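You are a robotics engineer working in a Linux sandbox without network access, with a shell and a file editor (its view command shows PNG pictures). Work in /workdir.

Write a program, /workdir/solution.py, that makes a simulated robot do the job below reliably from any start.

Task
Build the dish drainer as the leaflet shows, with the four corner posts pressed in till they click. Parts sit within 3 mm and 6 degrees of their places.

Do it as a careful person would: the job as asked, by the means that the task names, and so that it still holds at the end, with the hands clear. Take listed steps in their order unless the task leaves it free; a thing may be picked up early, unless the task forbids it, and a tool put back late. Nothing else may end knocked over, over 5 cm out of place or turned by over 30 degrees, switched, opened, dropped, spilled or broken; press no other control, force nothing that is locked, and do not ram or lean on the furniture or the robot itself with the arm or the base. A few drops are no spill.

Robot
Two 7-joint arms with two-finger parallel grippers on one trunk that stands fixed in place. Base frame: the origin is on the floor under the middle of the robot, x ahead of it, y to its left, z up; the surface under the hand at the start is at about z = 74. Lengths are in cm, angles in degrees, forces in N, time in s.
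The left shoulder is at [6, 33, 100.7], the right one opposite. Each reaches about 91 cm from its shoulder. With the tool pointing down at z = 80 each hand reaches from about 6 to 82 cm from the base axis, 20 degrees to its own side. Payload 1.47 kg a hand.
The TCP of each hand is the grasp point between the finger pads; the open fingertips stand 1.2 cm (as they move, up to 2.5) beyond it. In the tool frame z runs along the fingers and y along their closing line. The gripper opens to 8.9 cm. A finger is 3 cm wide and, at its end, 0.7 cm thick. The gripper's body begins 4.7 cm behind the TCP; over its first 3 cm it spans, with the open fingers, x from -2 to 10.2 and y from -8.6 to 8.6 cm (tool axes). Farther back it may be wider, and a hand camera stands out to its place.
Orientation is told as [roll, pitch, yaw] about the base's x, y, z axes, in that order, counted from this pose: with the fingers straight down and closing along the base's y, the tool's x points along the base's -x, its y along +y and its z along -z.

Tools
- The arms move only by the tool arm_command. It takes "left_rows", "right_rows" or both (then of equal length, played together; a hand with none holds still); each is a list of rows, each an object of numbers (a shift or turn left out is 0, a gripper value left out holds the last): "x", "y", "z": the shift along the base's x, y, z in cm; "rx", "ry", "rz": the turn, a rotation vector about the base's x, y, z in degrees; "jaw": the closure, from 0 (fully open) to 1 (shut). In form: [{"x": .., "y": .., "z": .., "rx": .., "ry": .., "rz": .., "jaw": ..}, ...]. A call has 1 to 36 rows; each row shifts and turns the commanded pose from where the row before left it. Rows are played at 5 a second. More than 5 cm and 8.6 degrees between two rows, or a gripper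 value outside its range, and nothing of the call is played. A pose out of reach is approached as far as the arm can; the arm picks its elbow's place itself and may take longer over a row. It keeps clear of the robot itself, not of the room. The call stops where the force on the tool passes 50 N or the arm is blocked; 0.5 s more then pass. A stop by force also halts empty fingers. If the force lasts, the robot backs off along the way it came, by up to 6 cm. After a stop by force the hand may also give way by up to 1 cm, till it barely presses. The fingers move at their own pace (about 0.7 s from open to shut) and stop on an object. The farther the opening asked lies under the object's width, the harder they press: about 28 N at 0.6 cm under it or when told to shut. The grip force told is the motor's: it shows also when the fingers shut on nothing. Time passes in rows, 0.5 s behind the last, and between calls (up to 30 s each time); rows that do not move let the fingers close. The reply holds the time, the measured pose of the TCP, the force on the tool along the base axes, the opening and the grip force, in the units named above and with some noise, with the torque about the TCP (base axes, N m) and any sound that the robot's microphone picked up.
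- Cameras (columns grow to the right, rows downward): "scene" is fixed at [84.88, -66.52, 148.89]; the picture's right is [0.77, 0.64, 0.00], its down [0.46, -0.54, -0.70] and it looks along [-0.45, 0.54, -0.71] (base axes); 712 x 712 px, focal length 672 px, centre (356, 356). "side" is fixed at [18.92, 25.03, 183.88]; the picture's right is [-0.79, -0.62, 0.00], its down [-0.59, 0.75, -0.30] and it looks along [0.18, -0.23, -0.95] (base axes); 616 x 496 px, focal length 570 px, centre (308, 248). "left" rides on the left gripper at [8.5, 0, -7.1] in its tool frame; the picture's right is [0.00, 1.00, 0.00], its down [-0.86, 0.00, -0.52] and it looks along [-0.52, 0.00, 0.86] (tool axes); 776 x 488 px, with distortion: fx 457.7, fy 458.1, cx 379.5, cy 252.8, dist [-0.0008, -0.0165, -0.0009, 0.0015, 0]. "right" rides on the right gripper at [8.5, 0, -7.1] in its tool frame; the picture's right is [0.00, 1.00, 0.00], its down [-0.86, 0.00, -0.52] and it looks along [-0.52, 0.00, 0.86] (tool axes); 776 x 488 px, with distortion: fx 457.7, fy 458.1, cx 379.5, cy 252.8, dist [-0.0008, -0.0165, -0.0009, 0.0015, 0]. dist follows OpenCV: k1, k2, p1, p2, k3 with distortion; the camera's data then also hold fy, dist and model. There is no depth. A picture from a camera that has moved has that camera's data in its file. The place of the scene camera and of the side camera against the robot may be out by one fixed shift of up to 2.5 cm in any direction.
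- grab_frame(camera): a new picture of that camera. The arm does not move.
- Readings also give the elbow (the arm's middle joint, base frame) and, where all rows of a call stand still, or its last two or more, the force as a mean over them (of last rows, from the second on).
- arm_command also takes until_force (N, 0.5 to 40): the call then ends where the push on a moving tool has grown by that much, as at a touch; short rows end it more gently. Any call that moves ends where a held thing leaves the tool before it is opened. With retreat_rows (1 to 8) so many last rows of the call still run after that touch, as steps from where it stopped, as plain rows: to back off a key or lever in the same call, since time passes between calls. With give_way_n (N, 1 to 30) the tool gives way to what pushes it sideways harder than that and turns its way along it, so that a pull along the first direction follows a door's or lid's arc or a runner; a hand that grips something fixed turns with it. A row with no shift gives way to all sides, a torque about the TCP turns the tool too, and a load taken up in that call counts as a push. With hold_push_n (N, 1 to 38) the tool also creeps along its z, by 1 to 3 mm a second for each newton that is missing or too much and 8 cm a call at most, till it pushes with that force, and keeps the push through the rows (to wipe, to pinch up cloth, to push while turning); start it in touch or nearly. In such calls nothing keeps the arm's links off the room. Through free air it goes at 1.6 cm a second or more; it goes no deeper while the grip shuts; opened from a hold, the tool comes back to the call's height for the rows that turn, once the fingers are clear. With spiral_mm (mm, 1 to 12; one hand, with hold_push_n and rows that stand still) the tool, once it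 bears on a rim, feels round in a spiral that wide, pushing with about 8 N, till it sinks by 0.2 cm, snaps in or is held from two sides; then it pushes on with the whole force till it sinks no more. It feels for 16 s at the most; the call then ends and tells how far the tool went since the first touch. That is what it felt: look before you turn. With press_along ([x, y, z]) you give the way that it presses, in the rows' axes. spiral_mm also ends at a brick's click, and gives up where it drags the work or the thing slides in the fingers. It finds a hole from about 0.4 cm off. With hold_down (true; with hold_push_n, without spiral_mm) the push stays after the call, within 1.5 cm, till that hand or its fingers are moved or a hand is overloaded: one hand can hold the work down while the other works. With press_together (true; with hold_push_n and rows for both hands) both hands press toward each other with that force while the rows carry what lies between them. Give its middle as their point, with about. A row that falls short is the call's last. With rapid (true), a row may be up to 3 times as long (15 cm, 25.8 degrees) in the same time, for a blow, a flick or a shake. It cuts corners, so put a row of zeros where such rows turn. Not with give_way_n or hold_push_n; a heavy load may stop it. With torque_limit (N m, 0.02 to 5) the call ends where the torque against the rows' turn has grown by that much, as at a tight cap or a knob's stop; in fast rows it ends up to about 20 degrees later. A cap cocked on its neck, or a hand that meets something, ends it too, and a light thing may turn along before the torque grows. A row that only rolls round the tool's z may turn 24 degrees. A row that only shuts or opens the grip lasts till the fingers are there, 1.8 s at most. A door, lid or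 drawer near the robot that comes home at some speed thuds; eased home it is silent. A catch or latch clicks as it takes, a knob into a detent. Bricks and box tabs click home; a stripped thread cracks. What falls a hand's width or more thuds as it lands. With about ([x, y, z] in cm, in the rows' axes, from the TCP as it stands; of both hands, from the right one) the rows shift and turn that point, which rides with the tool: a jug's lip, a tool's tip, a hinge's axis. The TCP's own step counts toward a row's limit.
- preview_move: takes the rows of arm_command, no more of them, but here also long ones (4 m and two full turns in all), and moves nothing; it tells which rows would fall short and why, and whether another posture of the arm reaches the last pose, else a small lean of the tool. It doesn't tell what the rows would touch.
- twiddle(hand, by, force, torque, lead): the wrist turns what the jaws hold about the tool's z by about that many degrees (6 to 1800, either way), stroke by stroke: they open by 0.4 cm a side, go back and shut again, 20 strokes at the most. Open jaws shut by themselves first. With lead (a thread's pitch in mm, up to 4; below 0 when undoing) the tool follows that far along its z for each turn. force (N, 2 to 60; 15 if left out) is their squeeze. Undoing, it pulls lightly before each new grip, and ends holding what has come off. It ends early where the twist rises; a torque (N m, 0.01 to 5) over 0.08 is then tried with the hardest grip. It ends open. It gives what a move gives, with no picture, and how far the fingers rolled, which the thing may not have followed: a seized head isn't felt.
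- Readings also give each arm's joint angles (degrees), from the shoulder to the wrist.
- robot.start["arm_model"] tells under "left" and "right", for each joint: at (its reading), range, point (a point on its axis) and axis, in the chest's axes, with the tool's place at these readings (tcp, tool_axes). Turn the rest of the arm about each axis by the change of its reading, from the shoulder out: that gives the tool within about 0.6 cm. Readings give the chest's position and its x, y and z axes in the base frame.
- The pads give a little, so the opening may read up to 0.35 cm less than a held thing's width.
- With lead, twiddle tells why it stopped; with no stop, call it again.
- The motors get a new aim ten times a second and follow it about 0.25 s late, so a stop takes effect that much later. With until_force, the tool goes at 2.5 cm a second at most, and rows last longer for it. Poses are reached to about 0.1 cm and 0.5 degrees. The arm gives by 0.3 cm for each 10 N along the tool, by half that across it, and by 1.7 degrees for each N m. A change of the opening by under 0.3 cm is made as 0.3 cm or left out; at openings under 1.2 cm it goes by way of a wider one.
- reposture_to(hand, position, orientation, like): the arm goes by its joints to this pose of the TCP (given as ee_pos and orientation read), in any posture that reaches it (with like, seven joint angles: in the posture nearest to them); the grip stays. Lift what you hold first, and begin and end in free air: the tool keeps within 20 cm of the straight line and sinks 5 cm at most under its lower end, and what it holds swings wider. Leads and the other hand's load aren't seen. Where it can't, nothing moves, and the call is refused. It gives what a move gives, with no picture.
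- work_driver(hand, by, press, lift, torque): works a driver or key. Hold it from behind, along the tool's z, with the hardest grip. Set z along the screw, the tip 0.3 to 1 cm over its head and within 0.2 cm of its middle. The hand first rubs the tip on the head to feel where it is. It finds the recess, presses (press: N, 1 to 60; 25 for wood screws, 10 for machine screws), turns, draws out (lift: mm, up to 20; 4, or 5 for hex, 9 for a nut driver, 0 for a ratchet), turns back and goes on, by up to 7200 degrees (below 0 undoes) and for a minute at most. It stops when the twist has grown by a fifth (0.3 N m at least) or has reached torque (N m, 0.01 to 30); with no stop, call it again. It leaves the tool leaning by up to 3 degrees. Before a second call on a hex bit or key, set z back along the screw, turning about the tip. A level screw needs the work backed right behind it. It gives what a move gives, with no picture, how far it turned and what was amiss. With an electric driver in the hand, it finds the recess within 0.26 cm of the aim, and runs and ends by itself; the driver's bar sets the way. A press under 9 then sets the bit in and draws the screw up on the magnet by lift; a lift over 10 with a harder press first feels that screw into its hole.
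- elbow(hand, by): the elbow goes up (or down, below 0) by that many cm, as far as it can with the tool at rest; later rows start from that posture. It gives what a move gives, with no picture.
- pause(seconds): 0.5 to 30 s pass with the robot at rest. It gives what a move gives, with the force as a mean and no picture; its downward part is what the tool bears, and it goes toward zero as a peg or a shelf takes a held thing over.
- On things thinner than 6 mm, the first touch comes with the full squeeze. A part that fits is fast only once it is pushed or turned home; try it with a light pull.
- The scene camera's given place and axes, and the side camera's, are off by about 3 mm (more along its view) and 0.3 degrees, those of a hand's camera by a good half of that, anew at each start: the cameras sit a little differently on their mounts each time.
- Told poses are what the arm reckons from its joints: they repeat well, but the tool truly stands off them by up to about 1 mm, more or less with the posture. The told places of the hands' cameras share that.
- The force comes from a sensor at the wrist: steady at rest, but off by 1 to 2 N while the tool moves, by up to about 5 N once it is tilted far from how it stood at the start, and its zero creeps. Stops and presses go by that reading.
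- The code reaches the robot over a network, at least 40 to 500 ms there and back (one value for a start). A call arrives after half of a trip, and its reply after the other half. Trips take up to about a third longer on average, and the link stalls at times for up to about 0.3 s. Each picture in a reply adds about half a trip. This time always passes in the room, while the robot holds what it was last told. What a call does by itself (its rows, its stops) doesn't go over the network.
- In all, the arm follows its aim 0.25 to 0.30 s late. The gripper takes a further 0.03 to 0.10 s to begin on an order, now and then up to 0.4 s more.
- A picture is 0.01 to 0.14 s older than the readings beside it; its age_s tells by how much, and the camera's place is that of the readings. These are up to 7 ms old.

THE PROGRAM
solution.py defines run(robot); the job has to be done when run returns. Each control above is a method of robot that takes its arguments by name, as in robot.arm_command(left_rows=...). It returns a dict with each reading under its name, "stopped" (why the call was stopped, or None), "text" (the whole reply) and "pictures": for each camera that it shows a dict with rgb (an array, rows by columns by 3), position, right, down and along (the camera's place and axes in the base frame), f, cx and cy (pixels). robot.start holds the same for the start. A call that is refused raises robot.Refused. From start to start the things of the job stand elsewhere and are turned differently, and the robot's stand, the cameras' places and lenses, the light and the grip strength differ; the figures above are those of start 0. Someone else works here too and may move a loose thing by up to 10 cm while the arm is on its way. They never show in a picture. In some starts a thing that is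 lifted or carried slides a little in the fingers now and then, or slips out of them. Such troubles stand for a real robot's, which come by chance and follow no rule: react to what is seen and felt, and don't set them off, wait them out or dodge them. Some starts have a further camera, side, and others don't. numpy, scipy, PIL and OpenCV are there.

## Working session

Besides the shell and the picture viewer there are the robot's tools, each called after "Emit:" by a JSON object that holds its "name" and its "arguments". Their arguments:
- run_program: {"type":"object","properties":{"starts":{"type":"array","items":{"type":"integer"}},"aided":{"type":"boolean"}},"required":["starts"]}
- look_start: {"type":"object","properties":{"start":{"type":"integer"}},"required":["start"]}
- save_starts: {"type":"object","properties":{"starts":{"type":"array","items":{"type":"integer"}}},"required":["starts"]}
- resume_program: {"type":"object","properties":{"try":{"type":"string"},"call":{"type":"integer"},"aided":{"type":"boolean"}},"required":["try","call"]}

Start 0 reads:
time: 0.0
left_ee_pos: [38.24, 8.5, 108.13]
left_orientation: [0.0, 0.0, 0.0]
left_contact_force: [0.0, 0.0, 0.0]
left_moment: [0.0, 0.0, 0.0]
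left_grip_width: 8.88
left_grip_force: 0.1
left_joint angles: [38.0, -14.3, -0.6, 113.1, -0.2, 81.2, -142.6]
left_elbow: [4.3, 34.4, 130.41]
right_ee_pos: [41.94, -19.57, 108.04]
right_orientation: [-0.1, 0.0, 0.1]
right_contact_force: [0.0, 0.0, 0.0]
right_moment: [0.0, 0.0, 0.0]
right_grip_width: 8.88
right_grip_force: 0.1
right_joint angles: [81.1, -29.9, -46.2, 116.0, -21.2, 86.0, -139.5]
right_elbow: [8.0, -44.91, 127.89]
chest position: [-0.01, 0.0, 100.71]
chest axes: [[1.0, 0.0004, 0.0], [-0.0004, 1.0, 0.0], [0.0, 0.0, 1.0]]
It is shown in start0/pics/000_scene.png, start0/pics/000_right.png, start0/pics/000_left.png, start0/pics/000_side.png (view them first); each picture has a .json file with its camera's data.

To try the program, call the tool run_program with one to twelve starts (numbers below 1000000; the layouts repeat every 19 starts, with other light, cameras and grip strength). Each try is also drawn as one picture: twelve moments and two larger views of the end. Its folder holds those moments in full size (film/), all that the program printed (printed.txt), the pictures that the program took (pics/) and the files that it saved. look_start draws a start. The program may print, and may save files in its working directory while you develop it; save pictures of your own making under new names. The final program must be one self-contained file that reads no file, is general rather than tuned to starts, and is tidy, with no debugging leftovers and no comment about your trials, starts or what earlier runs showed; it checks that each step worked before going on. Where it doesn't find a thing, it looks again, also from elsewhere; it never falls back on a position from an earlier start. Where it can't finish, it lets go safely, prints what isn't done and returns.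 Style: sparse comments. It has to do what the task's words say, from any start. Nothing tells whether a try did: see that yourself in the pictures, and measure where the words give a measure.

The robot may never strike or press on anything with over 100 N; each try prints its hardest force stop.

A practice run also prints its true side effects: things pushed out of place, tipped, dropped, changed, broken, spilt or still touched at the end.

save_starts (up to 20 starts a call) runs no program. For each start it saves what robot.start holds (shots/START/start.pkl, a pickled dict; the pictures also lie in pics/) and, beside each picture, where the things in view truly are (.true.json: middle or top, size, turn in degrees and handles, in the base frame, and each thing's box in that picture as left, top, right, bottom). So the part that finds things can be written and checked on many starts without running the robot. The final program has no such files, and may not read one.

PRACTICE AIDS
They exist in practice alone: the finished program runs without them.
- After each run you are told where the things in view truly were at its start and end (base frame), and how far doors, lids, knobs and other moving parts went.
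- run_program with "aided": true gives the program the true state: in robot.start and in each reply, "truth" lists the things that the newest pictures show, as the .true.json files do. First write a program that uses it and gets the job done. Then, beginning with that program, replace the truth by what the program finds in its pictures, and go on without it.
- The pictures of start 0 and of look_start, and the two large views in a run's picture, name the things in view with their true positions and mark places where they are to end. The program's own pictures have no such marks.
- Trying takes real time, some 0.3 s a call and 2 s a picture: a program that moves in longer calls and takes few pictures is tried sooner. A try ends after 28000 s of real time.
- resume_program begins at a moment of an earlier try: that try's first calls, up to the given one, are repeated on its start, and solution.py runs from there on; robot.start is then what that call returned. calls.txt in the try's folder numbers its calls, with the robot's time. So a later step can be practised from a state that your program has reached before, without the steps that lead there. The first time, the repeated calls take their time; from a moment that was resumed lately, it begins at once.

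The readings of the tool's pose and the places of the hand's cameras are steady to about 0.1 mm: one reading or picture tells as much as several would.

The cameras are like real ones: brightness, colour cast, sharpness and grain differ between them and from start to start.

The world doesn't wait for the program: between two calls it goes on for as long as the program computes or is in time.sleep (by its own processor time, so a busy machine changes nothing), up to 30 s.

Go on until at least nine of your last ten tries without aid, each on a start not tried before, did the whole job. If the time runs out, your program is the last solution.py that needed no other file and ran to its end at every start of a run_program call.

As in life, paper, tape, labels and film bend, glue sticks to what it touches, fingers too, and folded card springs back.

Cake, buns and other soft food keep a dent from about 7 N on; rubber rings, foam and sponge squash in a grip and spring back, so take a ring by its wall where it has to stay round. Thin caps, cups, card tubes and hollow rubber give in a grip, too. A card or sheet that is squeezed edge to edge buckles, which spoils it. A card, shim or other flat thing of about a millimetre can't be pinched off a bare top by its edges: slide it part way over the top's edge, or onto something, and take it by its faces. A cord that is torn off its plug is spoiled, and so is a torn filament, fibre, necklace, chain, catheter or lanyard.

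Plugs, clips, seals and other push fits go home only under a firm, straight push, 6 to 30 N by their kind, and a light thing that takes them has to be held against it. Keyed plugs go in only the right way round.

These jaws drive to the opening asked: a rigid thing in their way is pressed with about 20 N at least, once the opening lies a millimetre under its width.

```bash
cd /workdir; ls -laR . | head -60; cat start0/pics/*.json; nproc; free -g; python3 -V
```

```text
.:
total 16
drwxr-xr-x  4 agent agent 4096 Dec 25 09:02 .
drwxr-xr-x 22 root  root  4096 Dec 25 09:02 ..
drwxr-xr-x  2 agent agent 4096 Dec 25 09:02 pics
drwxr-xr-x  3 agent agent 4096 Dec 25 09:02 start0

./pics:
total 8
drwxr-xr-x 2 agent agent 4096 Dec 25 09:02 .
drwxr-xr-x 4 agent agent 4096 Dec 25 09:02 ..

./start0:
total 12
drwxr-xr-x 3 agent agent 4096 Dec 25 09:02 .
drwxr-xr-x 4 agent agent 4096 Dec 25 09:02 ..
drwxr-xr-x 2 agent agent 4096 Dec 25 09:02 pics

./start0/pics:
total 2312
drwxr-xr-x 2 agent agent   4096 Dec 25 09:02 .
drwxr-xr-x 3 agent agent   4096 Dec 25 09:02 ..
-rw-r--r-- 1 agent agent    269 Jan  1  1970 000_left.json
-rw-r--r-- 1 agent agent 476910 Jan  1  1970 000_left.png
-rw-r--r-- 1 agent agent    272 Jan  1  1970 000_right.json
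-rw-r--r-- 1 agent agent 603766 Jan  1  1970 000_right.png
-rw-r--r-- 1 agent agent    196 Jan  1  1970 000_scene.json
-rw-r--r-- 1 agent agent 772918 Jan  1  1970 000_scene.png
-rw-r--r-- 1 agent agent    195 Jan  1  1970 000_side.json
-rw-r--r-- 1 agent agent 480497 Jan  1  1970 000_side.png
{"position": [29.74, 8.57, 115.18], "right": [0.0004, 1.0, -0.0012], "down": [0.856, 0.0003, 0.517], "along": [0.517, -0.0012, -0.856], "f": 457.7, "cx": 379.5, "cy": 252.8, "fy": 458.1, "dist": [-0.0008, -0.0165, -0.0009, 0.0015, 0], "model": "radial", "age_s": 0.044}{"position": [33.39, -19.58, 115.01], "right": [-0.0, 1.0, -0.0018], "down": [0.8562, 0.001, 0.5167], "along": [0.5167, -0.0014, -0.8562], "f": 457.7, "cx": 379.5, "cy": 252.8, "fy": 458.1, "dist": [-0.0008, -0.0165, -0.0009, 0.0015, 0], "model": "radial", "age_s": 0.039}{"position": [84.88, -66.52, 148.89], "right": [0.7663, 0.6425, 0.0], "down": [0.4557, -0.5435, -0.7049], "along": [-0.4529, 0.5402, -0.7093], "f": 671.5, "cx": 356.0, "cy": 356.0, "age_s": 0.042}{"position": [18.92, 25.03, 183.88], "right": [-0.7875, -0.6164, 0.0], "down": [-0.5886, 0.752, -0.2966], "along": [0.1828, -0.2336, -0.955], "f": 569.9, "cx": 308.0, "cy": 248.0, "age_s": 0.045}2
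               total        used        free      shared  buff/cache   available
Mem:               3           0           3           0           0           3
Swap:              0           0           0
Python 3.13.15
```

View /workdir/start0/pics/000_scene.png

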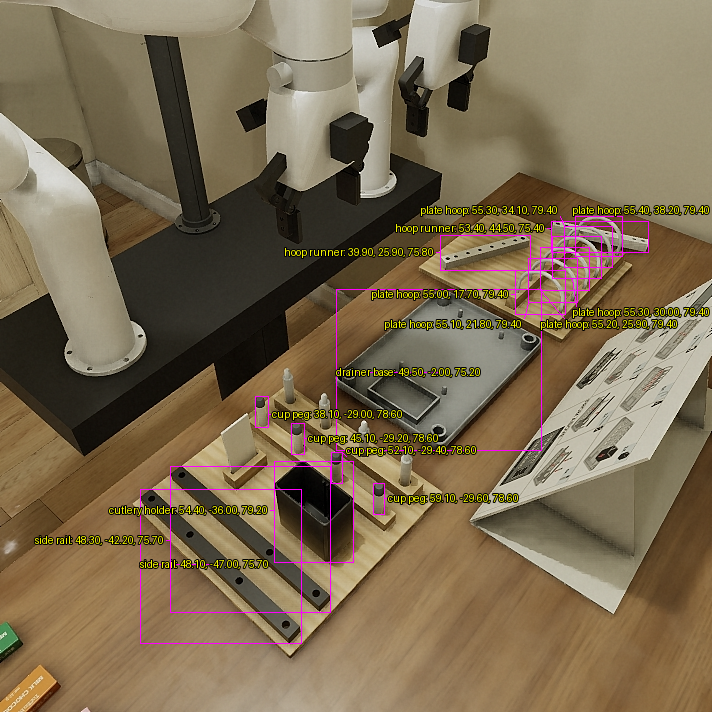

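View /workdir/start0/pics/000_right.png

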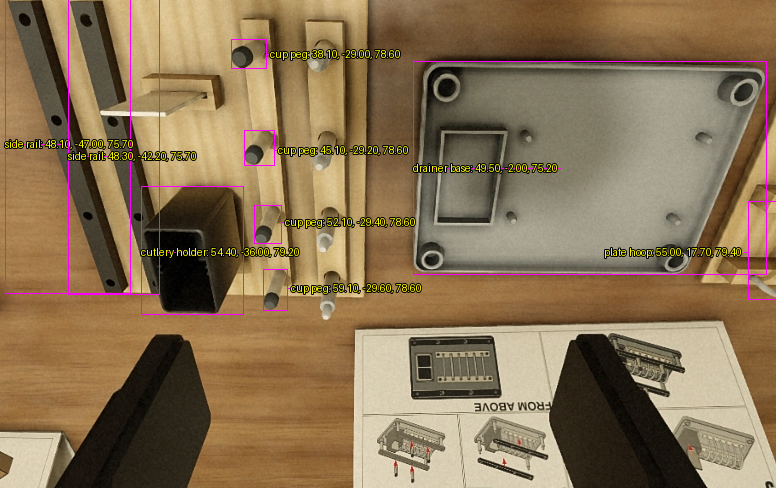

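View /workdir/start0/pics/000_left.png

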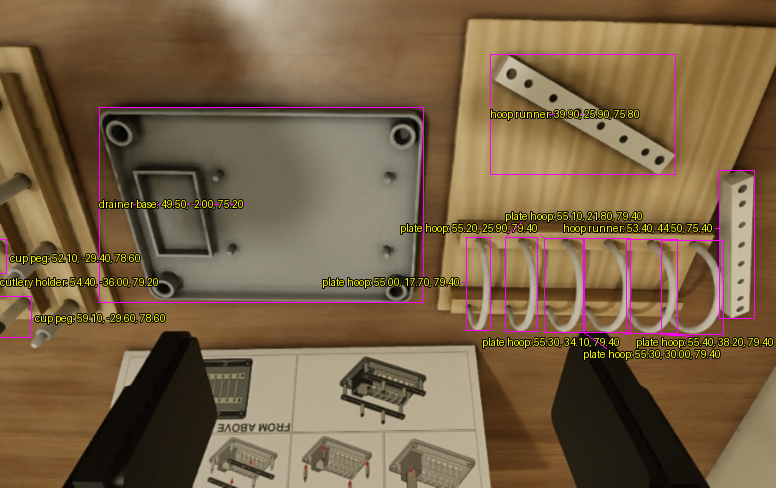

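View /workdir/start0/pics/000_side.png

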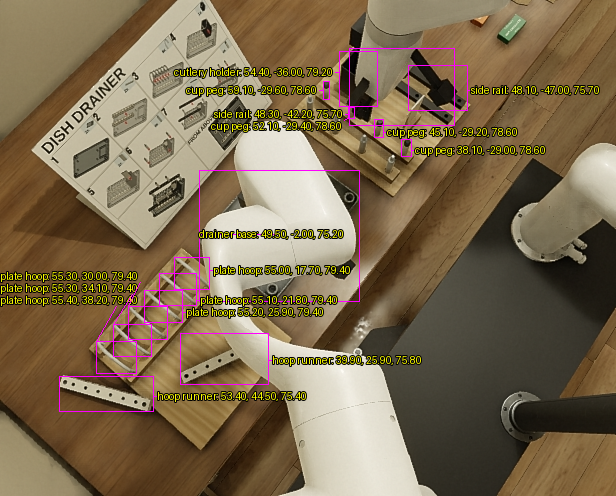

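Emit:
{"name": "save_starts", "arguments": {"starts": [0,1,2,3,4,5,6,7,8,9,10,11,12,13,14,15,16,17,18]}}

```text
shots/0: start.pkl, pics/000_scene.true.json, pics/000_right.true.json, pics/000_left.true.json, pics/000_side.true.json
shots/1: start.pkl, pics/000_scene.true.json, pics/000_right.true.json, pics/000_left.true.json, pics/000_side.true.json
shots/2: start.pkl, pics/000_scene.true.json, pics/000_right.true.json, pics/000_left.true.json, pics/000_side.true.json
shots/3: start.pkl, pics/000_scene.true.json, pics/000_right.true.json, pics/000_left.true.json, pics/000_side.true.json
shots/4: start.pkl, pics/000_scene.true.json, pics/000_right.true.json, pics/000_left.true.json, pics/000_side.true.json
shots/5: start.pkl, pics/000_scene.true.json, pics/000_right.true.json, pics/000_left.true.json, pics/000_side.true.json
shots/6: start.pkl, pics/000_scene.true.json, pics/000_right.true.json, pics/000_left.true.json, pics/000_side.true.json
shots/7: start.pkl, pics/000_scene.true.json, pics/000_right.true.json, pics/000_left.true.json, pics/000_side.true.json
shots/8: start.pkl, pics/000_scene.true.json, pics/000_right.true.json, pics/000_left.true.json, pics/000_side.true.json
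shots/9: start.pkl, pics/000_scene.true.json, pics/000_right.true.json, pics/000_left.true.json, pics/000_side.true.json
shots/10: start.pkl, pics/000_scene.true.json, pics/000_right.true.json, pics/000_left.true.json, pics/000_side.true.json
shots/11: start.pkl, pics/000_scene.true.json, pics/000_right.true.json, pics/000_left.true.json, pics/000_side.true.json
shots/12: start.pkl, pics/000_scene.true.json, pics/000_right.true.json, pics/000_left.true.json, pics/000_side.true.json
shots/13: start.pkl, pics/000_scene.true.json, pics/000_right.true.json, pics/000_left.true.json, pics/000_side.true.json
shots/14: start.pkl, pics/000_scene.true.json, pics/000_right.true.json, pics/000_left.true.json, pics/000_side.true.json
shots/15: start.pkl, pics/000_scene.true.json, pics/000_right.true.json, pics/000_left.true.json, pics/000_side.true.json
shots/16: start.pkl, pics/000_scene.true.json, pics/000_right.true.json, pics/000_left.true.json, pics/000_side.true.json
shots/17: start.pkl, pics/000_scene.true.json, pics/000_right.true.json, pics/000_left.true.json, pics/000_side.true.json
shots/18: start.pkl, pics/000_scene.true.json, pics/000_right.true.json, pics/000_left.true.json, pics/000_side.true.json
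```

```bash
cd /workdir; ls -R shots/0; python3 - <<'E'
import pickle,json,pprint
s=pickle.load(open('shots/0/start.pkl','rb'))
for k,v in s.items():
    if k=='pictures':
        for c,p in v.items(): print(c,{a:(b if a!='rgb' else b.shape) for a,b in p.items()})
    else: print(k,':',v)
for c in ['scene','right','left','side']:
    print(c); print(open(f'shots/0/pics/000_{c}.true.json').read())
E
pip list 2>/dev/null
```

```text
shots/0:
pics
start.pkl

shots/0/pics:
000_left.json
000_left.png
000_left.true.json
000_right.json
000_right.png
000_right.true.json
000_scene.json
000_scene.png
000_scene.true.json
000_side.json
000_side.png
000_side.true.json
stopped : None
text : time: 0.0
left_ee_pos: [38.24, 8.5, 108.13]
left_orientation: [0.0, 0.0, 0.0]
left_contact_force: [0.0, 0.0, 0.0]
left_moment: [0.0, 0.0, 0.0]
left_grip_width: 8.88
left_grip_force: 0.1
left_joint angles: [38.0, -14.3, -0.6, 113.1, -0.2, 81.2, -142.6]
left_elbow: [4.3, 34.4, 130.41]
right_ee_pos: [41.94, -19.57, 108.04]
right_orientation: [-0.1, 0.0, 0.1]
right_contact_force: [0.0, 0.0, 0.0]
right_moment: [0.0, 0.0, 0.0]
right_grip_width: 8.88
right_grip_force: 0.1
right_joint angles: [81.1, -29.9, -46.2, 116.0, -21.2, 86.0, -139.5]
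right_elbow: [8.0, -44.91, 127.89]
chest position: [-0.01, 0.0, 100.71]
chest axes: [[1.0, 0.0004, 0.0], [-0.0004, 1.0, 0.0], [0.0, 0.0, 1.0]]
time : 0.0
left_ee_pos : [38.24, 8.5, 108.13]
left_orientation : [0.0, 0.0, 0.0]
left_contact_force : [0.0, 0.0, 0.0]
left_moment : [0.0, 0.0, 0.0]
left_grip_width : 8.88
left_grip_force : 0.1
left_joint angles : [38.0, -14.3, -0.6, 113.1, -0.2, 81.2, -142.6]
left_elbow : [4.3, 34.4, 130.41]
right_ee_pos : [41.94, -19.57, 108.04]
right_orientation : [-0.1, 0.0, 0.1]
right_contact_force : [0.0, 0.0, 0.0]
right_moment : [0.0, 0.0, 0.0]
right_grip_width : 8.88
right_grip_force : 0.1
right_joint angles : [81.1, -29.9, -46.2, 116.0, -21.2, 86.0, -139.5]
right_elbow : [8.0, -44.91, 127.89]
chest position : [-0.01, 0.0, 100.71]
chest axes : [[1.0, 0.0004, 0.0], [-0.0004, 1.0, 0.0], [0.0, 0.0, 1.0]]
scene {'position': array([ 84.88, -66.52, 148.89]), 'right': array([0.7663, 0.6425, 0.    ]), 'down': array([ 0.4557, -0.5435, -0.7049]), 'along': array([-0.4529,  0.5402, -0.7093]), 'f': 671.5, 'cx': 356.0, 'cy': 356.0, 'age_s': 0.042, 'rgb': (712, 712, 3)}
right {'position': array([ 33.39, -19.58, 115.01]), 'right': array([-0.    ,  1.    , -0.0018]), 'down': array([0.8562, 0.001 , 0.5167]), 'along': array([ 0.5167, -0.0014, -0.8562]), 'f': 457.7, 'cx': 379.5, 'cy': 252.8, 'fy': 458.1, 'dist': array([-0.0008, -0.0165, -0.0009,  0.0015,  0.    ]), 'model': 'radial', 'age_s': 0.039, 'rgb': (488, 776, 3)}
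left {'position': array([ 29.74,   8.57, 115.18]), 'right': array([ 4.0e-04,  1.0e+00, -1.2e-03]), 'down': array([8.56e-01, 3.00e-04, 5.17e-01]), 'along': array([ 0.517 , -0.0012, -0.856 ]), 'f': 457.7, 'cx': 379.5, 'cy': 252.8, 'fy': 458.1, 'dist': array([-0.0008, -0.0165, -0.0009,  0.0015,  0.    ]), 'model': 'radial', 'age_s': 0.044, 'rgb': (488, 776, 3)}
side {'position': array([ 18.92,  25.03, 183.88]), 'right': array([-0.7875, -0.6164,  0.    ]), 'down': array([-0.5886,  0.752 , -0.2966]), 'along': array([ 0.1828, -0.2336, -0.955 ]), 'f': 569.9, 'cx': 308.0, 'cy': 248.0, 'age_s': 0.045, 'rgb': (496, 616, 3)}
arm_model : {'left': {'at': [37.97, -14.3, -0.63, 113.08, -0.15, 81.19, -142.6], 'range': [[-175.0, 175.0], [-116.0, 118.0], [-175.0, 175.0], [-3.0, 181.0], [-175.0, 175.0], [-95.0, 178.0], [-175.0, 175.0]], 'point': [[6.0, 33.0, 0.0], [6.0, 33.0, 0.0], [0.29, 37.45, 28.39], [4.34, 34.37, 29.69], [32.19, 13.12, 32.12], [32.19, 13.12, 32.12], [38.23, 8.5, 22.42]], 'axis': [[0.0, 0.0, -1.0], [0.6153, 0.7883, 0.0], [0.1947, -0.152, -0.969], [0.6068, 0.7948, -0.0027], [-0.7853, 0.6, 0.1527], [0.6071, 0.7946, -0.0001], [-0.0003, 0.0003, 1.0]], 'slides': [False, False, False, False, False, False, False], 'tcp': [38.23, 8.49, 7.44], 'tool_axes': [[-1.0, -0.0003, -0.0003], [-0.0003, 1.0, -0.0003], [0.0003, -0.0003, -1.0]]}, 'right': {'at': [81.13, -29.9, -46.23, 115.98, -21.2, 86.05, -139.5], 'range': [[-175.0, 175.0], [-116.0, 118.0], [-175.0, 175.0], [-3.0, 181.0], [-175.0, 175.0], [-95.0, 178.0], [-175.0, 175.0]], 'point': [[6.0, -33.0, 0.0], [6.0, -33.0, 0.0], [3.75, -47.43, 25.4], [7.98, -44.9, 27.21], [36.15, -24.5, 32.03], [36.15, -24.5, 32.03], [41.92, -19.57, 22.32]], 'axis': [[0.0, 0.0, 1.0], [-0.988, 0.1542, 0.0], [-0.0769, -0.4925, 0.8669], [-0.587, 0.7252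, 0.36], [0.7582, 0.6483, -0.0698], [-0.6499, 0.76, -0.0008], [-0.0001, -0.0012, -1.0]], 'slides': [False, False, False, False, False, False, False], 'tcp': [41.92, -19.59, 7.34], 'tool_axes': [[-1.0, -0.0006, 0.0001], [-0.0006, 1.0, -0.0012], [-0.0001, -0.0012, -1.0]]}}
scene
{"time_s": 0.0, "things": [{"name": "drainer base", "centre": [49.5, -2.0, 75.2], "size": [28.0, 20.0, 2.5], "yaw": -91.0, "tilt": 0, "foot_top_z": [74.0, 76.5], "box": [336, 289, 541, 450]}, {"name": "hoop runner", "centre": [53.4, 44.5, 75.4], "size": [17.6, 2.0, 1.6], "yaw": -157.0, "tilt": 7, "foot_top_z": [74.0, 76.7], "box": [551, 221, 648, 252]}, {"name": "hoop runner", "centre": [39.9, 25.9, 75.8], "size": [17.6, 2.0, 1.6], "yaw": -117.0, "tilt": 0, "foot_top_z": [75.0, 76.6], "box": [440, 235, 530, 270]}, {"name": "plate hoop", "centre": [55.4, 38.2, 79.4], "size": [0.6, 8.7, 8.4], "yaw": -91.0, "tilt": 0, "foot_top_z": [75.2, 83.6], "box": [575, 216, 622, 256]}, {"name": "plate hoop", "centre": [55.3, 34.1, 79.4], "size": [0.6, 8.7, 8.4], "yaw": -91.0, "tilt": 0, "foot_top_z": [75.2, 83.6], "box": [564, 226, 612, 267]}, {"name": "plate hoop", "centre": [55.3, 30.0, 79.4], "size": [0.6, 8.7, 8.4], "yaw": -91.0, "tilt": 0, "foot_top_z": [75.2, 83.6], "box": [552, 236, 601, 278]}, {"name": "plate hoop", "centre": [55.2, 25.9, 79.4], "size": [0.6, 8.7, 8.4], "yaw": -91.0, "tilt": 0, "foot_top_z": [75.2, 83.6], "box": [540, 247, 589, 290]}, {"name": "plate hoop", "centre": [55.1, 21.8, 79.4], "size": [0.6, 8.7, 8.4], "yaw": -91.0, "tilt": 0, "foot_top_z": [75.2, 83.6], "box": [528, 258, 577, 302]}, {"name": "plate hoop", "centre": [55.0, 17.7, 79.4], "size": [0.6, 8.7, 8.4], "yaw": -91.0, "tilt": 0, "foot_top_z": [75.2, 83.6], "box": [515, 270, 565, 314]}, {"name": "side rail", "centre": [48.1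, -47.0, 75.7], "size": [27.0, 1.8, 1.4], "yaw": -2.0, "tilt": 0, "foot_top_z": [75.0, 76.4], "box": [140, 489, 301, 643]}, {"name": "side rail", "centre": [48.3, -42.2, 75.7], "size": [27.0, 1.8, 1.4], "yaw": -2.0, "tilt": 0, "foot_top_z": [75.0, 76.4], "box": [170, 466, 330, 612]}, {"name": "cup peg", "centre": [38.1, -29.0, 78.6], "size": [1.3, 1.3, 6.4], "yaw": -92.0, "tilt": 0, "foot_top_z": [75.4, 81.8], "box": [255, 396, 268, 427]}, {"name": "cup peg", "centre": [45.1, -29.2, 78.6], "size": [1.3, 1.3, 6.4], "yaw": -92.0, "tilt": 0, "foot_top_z": [75.4, 81.8], "box": [291, 423, 304, 454]}, {"name": "cup peg", "centre": [52.1, -29.4, 78.6], "size": [1.3, 1.3, 6.4], "yaw": -92.0, "tilt": 0, "foot_top_z": [75.4, 81.8], "box": [331, 452, 342, 483]}, {"name": "cup peg", "centre": [59.1, -29.6, 78.6], "size": [1.3, 1.3, 6.4], "yaw": -92.0, "tilt": 0, "foot_top_z": [75.4, 81.8], "box": [373, 483, 384, 514]}, {"name": "cutlery holder", "centre": [54.4, -36.0, 79.2], "size": [5.0, 8.5, 8.5], "yaw": -92.0, "tilt": 0, "foot_top_z": [75.0, 83.5], "box": [274, 461, 353, 562]}]}
right
{"time_s": 0.0, "things": [{"name": "drainer base", "centre": [49.5, -2.0, 75.2], "size": [28.0, 20.0, 2.5], "yaw": -91.0, "tilt": 0, "foot_top_z": [74.0, 76.5], "box": [413, 61, 766, 274]}, {"name": "hoop runner", "centre": [53.4, 44.5, 75.4], "size": [17.6, 2.0, 1.6], "yaw": -157.0, "tilt": 7, "foot_top_z": [74.0, 76.7]}, {"name": "hoop runner", "centre": [39.9, 25.9, 75.8], "size": [17.6, 2.0, 1.6], "yaw": -117.0, "tilt": 0, "foot_top_z": [75.0, 76.6]}, {"name": "plate hoop", "centre": [55.4, 38.2, 79.4], "size": [0.6, 8.7, 8.4], "yaw": -91.0, "tilt": 0, "foot_top_z": [75.2, 83.6]}, {"name": "plate hoop", "centre": [55.3, 34.1, 79.4], "size": [0.6, 8.7, 8.4], "yaw": -91.0, "tilt": 0, "foot_top_z":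 [75.2, 83.6]}, {"name": "plate hoop", "centre": [55.3, 30.0, 79.4], "size": [0.6, 8.7, 8.4], "yaw": -91.0, "tilt": 0, "foot_top_z": [75.2, 83.6]}, {"name": "plate hoop", "centre": [55.2, 25.9, 79.4], "size": [0.6, 8.7, 8.4], "yaw": -91.0, "tilt": 0, "foot_top_z": [75.2, 83.6]}, {"name": "plate hoop", "centre": [55.1, 21.8, 79.4], "size": [0.6, 8.7, 8.4], "yaw": -91.0, "tilt": 0, "foot_top_z": [75.2, 83.6]}, {"name": "plate hoop", "centre": [55.0, 17.7, 79.4], "size": [0.6, 8.7, 8.4], "yaw": -91.0, "tilt": 0, "foot_top_z": [75.2, 83.6], "box": [748, 201, 789, 299]}, {"name": "side rail", "centre": [48.1, -47.0, 75.7], "size": [27.0, 1.8, 1.4], "yaw": -2.0, "tilt": 0, "foot_top_z": [75.0, 76.4], "box": [5, -2, 130, 293]}, {"name": "side rail", "centre": [48.3, -42.2, 75.7], "size": [27.0, 1.8, 1.4], "yaw": -2.0, "tilt": 0, "foot_top_z": [75.0, 76.4], "box": [68, -1, 159, 294]}, {"name": "cup peg", "centre": [38.1, -29.0, 78.6], "size": [1.3, 1.3, 6.4], "yaw": -92.0, "tilt": 0, "foot_top_z": [75.4, 81.8], "box": [231, 39, 266, 68]}, {"name": "cup peg", "centre": [45.1, -29.2, 78.6], "size": [1.3, 1.3, 6.4], "yaw": -92.0, "tilt": 0, "foot_top_z": [75.4, 81.8], "box": [244, 130, 274, 165]}, {"name": "cup peg", "centre": [52.1, -29.4, 78.6], "size": [1.3, 1.3, 6.4], "yaw": -92.0, "tilt": 0, "foot_top_z": [75.4, 81.8], "box": [254, 205, 281, 243]}, {"name": "cup peg", "centre": [59.1, -29.6, 78.6], "size": [1.3, 1.3, 6.4], "yaw": -92.0, "tilt": 0, "foot_top_z": [75.4, 81.8], "box": [263, 269, 287, 310]}, {"name": "cutlery holder", "centre": [54.4, -36.0, 79.2], "size": [5.0, 8.5, 8.5], "yaw": -92.0, "tilt": 0, "foot_top_z": [75.0, 83.5], "box": [141, 186, 243, 314]}]}
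left
{"time_s": 0.0, "things": [{"name": "drainer base", "centre": [49.5, -2.0, 75.2], "size": [28.0, 20.0, 2.5], "yaw": -91.0, "tilt": 0, "foot_top_z": [74.0, 76.5], "box": [99, 107, 423, 302]}, {"name": "hoop runner", "centre": [53.4, 44.5, 75.4], "size": [17.6, 2.0, 1.6], "yaw": -157.0, "tilt": 7, "foot_top_z": [74.0, 76.7], "box": [719, 170, 754, 318]}, {"name": "hoop runner", "centre": [39.9, 25.9, 75.8], "size": [17.6, 2.0, 1.6], "yaw": -117.0, "tilt": 0, "foot_top_z": [75.0, 76.6], "box": [490, 54, 675, 174]}, {"name": "plate hoop", "centre": [55.4, 38.2, 79.4], "size": [0.6, 8.7, 8.4], "yaw": -91.0, "tilt": 0, "foot_top_z": [75.2, 83.6], "box": [661, 240, 723, 334]}, {"name": "plate hoop", "centre": [55.3, 34.1, 79.4], "size": [0.6, 8.7, 8.4], "yaw": -91.0, "tilt": 0, "foot_top_z": [75.2, 83.6], "box": [626, 239, 677, 333]}, {"name": "plate hoop", "centre": [55.3, 30.0, 79.4], "size": [0.6, 8.7, 8.4], "yaw": -91.0, "tilt": 0, "foot_top_z": [75.2, 83.6], "box": [583, 238, 630, 332]}, {"name": "plate hoop", "centre": [55.2, 25.9, 79.4], "size": [0.6, 8.7, 8.4], "yaw": -91.0, "tilt": 0, "foot_top_z": [75.2, 83.6], "box": [544, 238, 584, 332]}, {"name": "plate hoop", "centre": [55.1, 21.8, 79.4], "size": [0.6, 8.7, 8.4], "yaw": -91.0, "tilt": 0, "foot_top_z": [75.2, 83.6], "box": [505, 237, 537, 331]}, {"name": "plate hoop", "centre": [55.0, 17.7, 79.4], "size": [0.6, 8.7, 8.4], "yaw": -91.0, "tilt": 0, "foot_top_z": [75.2, 83.6], "box": [466, 237, 490, 330]}, {"name": "side rail", "centre": [48.1, -47.0, 75.7], "size": [27.0, 1.8, 1.4], "yaw": -2.0, "tilt": 0, "foot_top_z": [75.0, 76.4]}, {"name": "side rail", "centre": [48.3, -42.2, 75.7], "size": [27.0, 1.8, 1.4], "yaw": -2.0, "tilt": 0, "foot_top_z": [75.0, 76.4]}, {"name": "cup peg", "centre": [38.1, -29.0, 78.6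], "size": [1.3, 1.3, 6.4], "yaw": -92.0, "tilt": 0, "foot_top_z": [75.4, 81.8]}, {"name": "cup peg", "centre": [45.1, -29.2, 78.6], "size": [1.3, 1.3, 6.4], "yaw": -92.0, "tilt": 0, "foot_top_z": [75.4, 81.8]}, {"name": "cup peg", "centre": [52.1, -29.4, 78.6], "size": [1.3, 1.3, 6.4], "yaw": -92.0, "tilt": 0, "foot_top_z": [75.4, 81.8], "box": [-27, 239, 6, 273]}, {"name": "cup peg", "centre": [59.1, -29.6, 78.6], "size": [1.3, 1.3, 6.4], "yaw": -92.0, "tilt": 0, "foot_top_z": [75.4, 81.8], "box": [-14, 296, 31, 337]}, {"name": "cutlery holder", "centre": [54.4, -36.0, 79.2], "size": [5.0, 8.5, 8.5], "yaw": -92.0, "tilt": 0, "foot_top_z": [75.0, 83.5], "box": [-27, 243, -6, 306]}]}
side
{"time_s": 0.0, "things": [{"name": "drainer base", "centre": [49.5, -2.0, 75.2], "size": [28.0, 20.0, 2.5], "yaw": -91.0, "tilt": 0, "foot_top_z": [74.0, 76.5], "box": [199, 170, 359, 301]}, {"name": "hoop runner", "centre": [53.4, 44.5, 75.4], "size": [17.6, 2.0, 1.6], "yaw": -157.0, "tilt": 7, "foot_top_z": [74.0, 76.7], "box": [59, 376, 153, 411]}, {"name": "hoop runner", "centre": [39.9, 25.9, 75.8], "size": [17.6, 2.0, 1.6], "yaw": -117.0, "tilt": 0, "foot_top_z": [75.0, 76.6], "box": [180, 333, 268, 384]}, {"name": "plate hoop", "centre": [55.4, 38.2, 79.4], "size": [0.6, 8.7, 8.4], "yaw": -91.0, "tilt": 0, "foot_top_z": [75.2, 83.6], "box": [96, 341, 136, 373]}, {"name": "plate hoop", "centre": [55.3, 34.1, 79.4], "size": [0.6, 8.7, 8.4], "yaw": -91.0, "tilt": 0, "foot_top_z": [75.2, 83.6], "box": [113, 324, 151, 356]}, {"name": "plate hoop", "centre": [55.3, 30.0, 79.4], "size": [0.6, 8.7, 8.4], "yaw": -91.0, "tilt": 0, "foot_top_z": [75.2, 83.6], "box": [128, 306, 167, 339]}, {"name": "plate hoop", "centre": [55.2, 25.9, 79.4], "size": [0.6, 8.7, 8.4], "yaw": -91.0, "tilt": 0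, "foot_top_z": [75.2, 83.6], "box": [144, 290, 182, 322]}, {"name": "plate hoop", "centre": [55.1, 21.8, 79.4], "size": [0.6, 8.7, 8.4], "yaw": -91.0, "tilt": 0, "foot_top_z": [75.2, 83.6], "box": [159, 273, 196, 305]}, {"name": "plate hoop", "centre": [55.0, 17.7, 79.4], "size": [0.6, 8.7, 8.4], "yaw": -91.0, "tilt": 0, "foot_top_z": [75.2, 83.6], "box": [174, 257, 209, 289]}, {"name": "side rail", "centre": [48.1, -47.0, 75.7], "size": [27.0, 1.8, 1.4], "yaw": -2.0, "tilt": 0, "foot_top_z": [75.0, 76.4], "box": [408, 65, 467, 110]}, {"name": "side rail", "centre": [48.3, -42.2, 75.7], "size": [27.0, 1.8, 1.4], "yaw": -2.0, "tilt": 0, "foot_top_z": [75.0, 76.4], "box": [349, 48, 454, 125]}, {"name": "cup peg", "centre": [38.1, -29.0, 78.6], "size": [1.3, 1.3, 6.4], "yaw": -92.0, "tilt": 0, "foot_top_z": [75.4, 81.8], "box": [401, 139, 411, 156]}, {"name": "cup peg", "centre": [45.1, -29.2, 78.6], "size": [1.3, 1.3, 6.4], "yaw": -92.0, "tilt": 0, "foot_top_z": [75.4, 81.8], "box": [374, 119, 383, 137]}, {"name": "cup peg", "centre": [52.1, -29.4, 78.6], "size": [1.3, 1.3, 6.4], "yaw": -92.0, "tilt": 0, "foot_top_z": [75.4, 81.8], "box": [348, 107, 354, 118]}, {"name": "cup peg", "centre": [59.1, -29.6, 78.6], "size": [1.3, 1.3, 6.4], "yaw": -92.0, "tilt": 0, "foot_top_z": [75.4, 81.8], "box": [323, 81, 329, 99]}, {"name": "cutlery holder", "centre": [54.4, -36.0, 79.2], "size": [5.0, 8.5, 8.5], "yaw": -92.0, "tilt": 0, "foot_top_z": [75.0, 83.5], "box": [339, 51, 377, 106]}]}
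```

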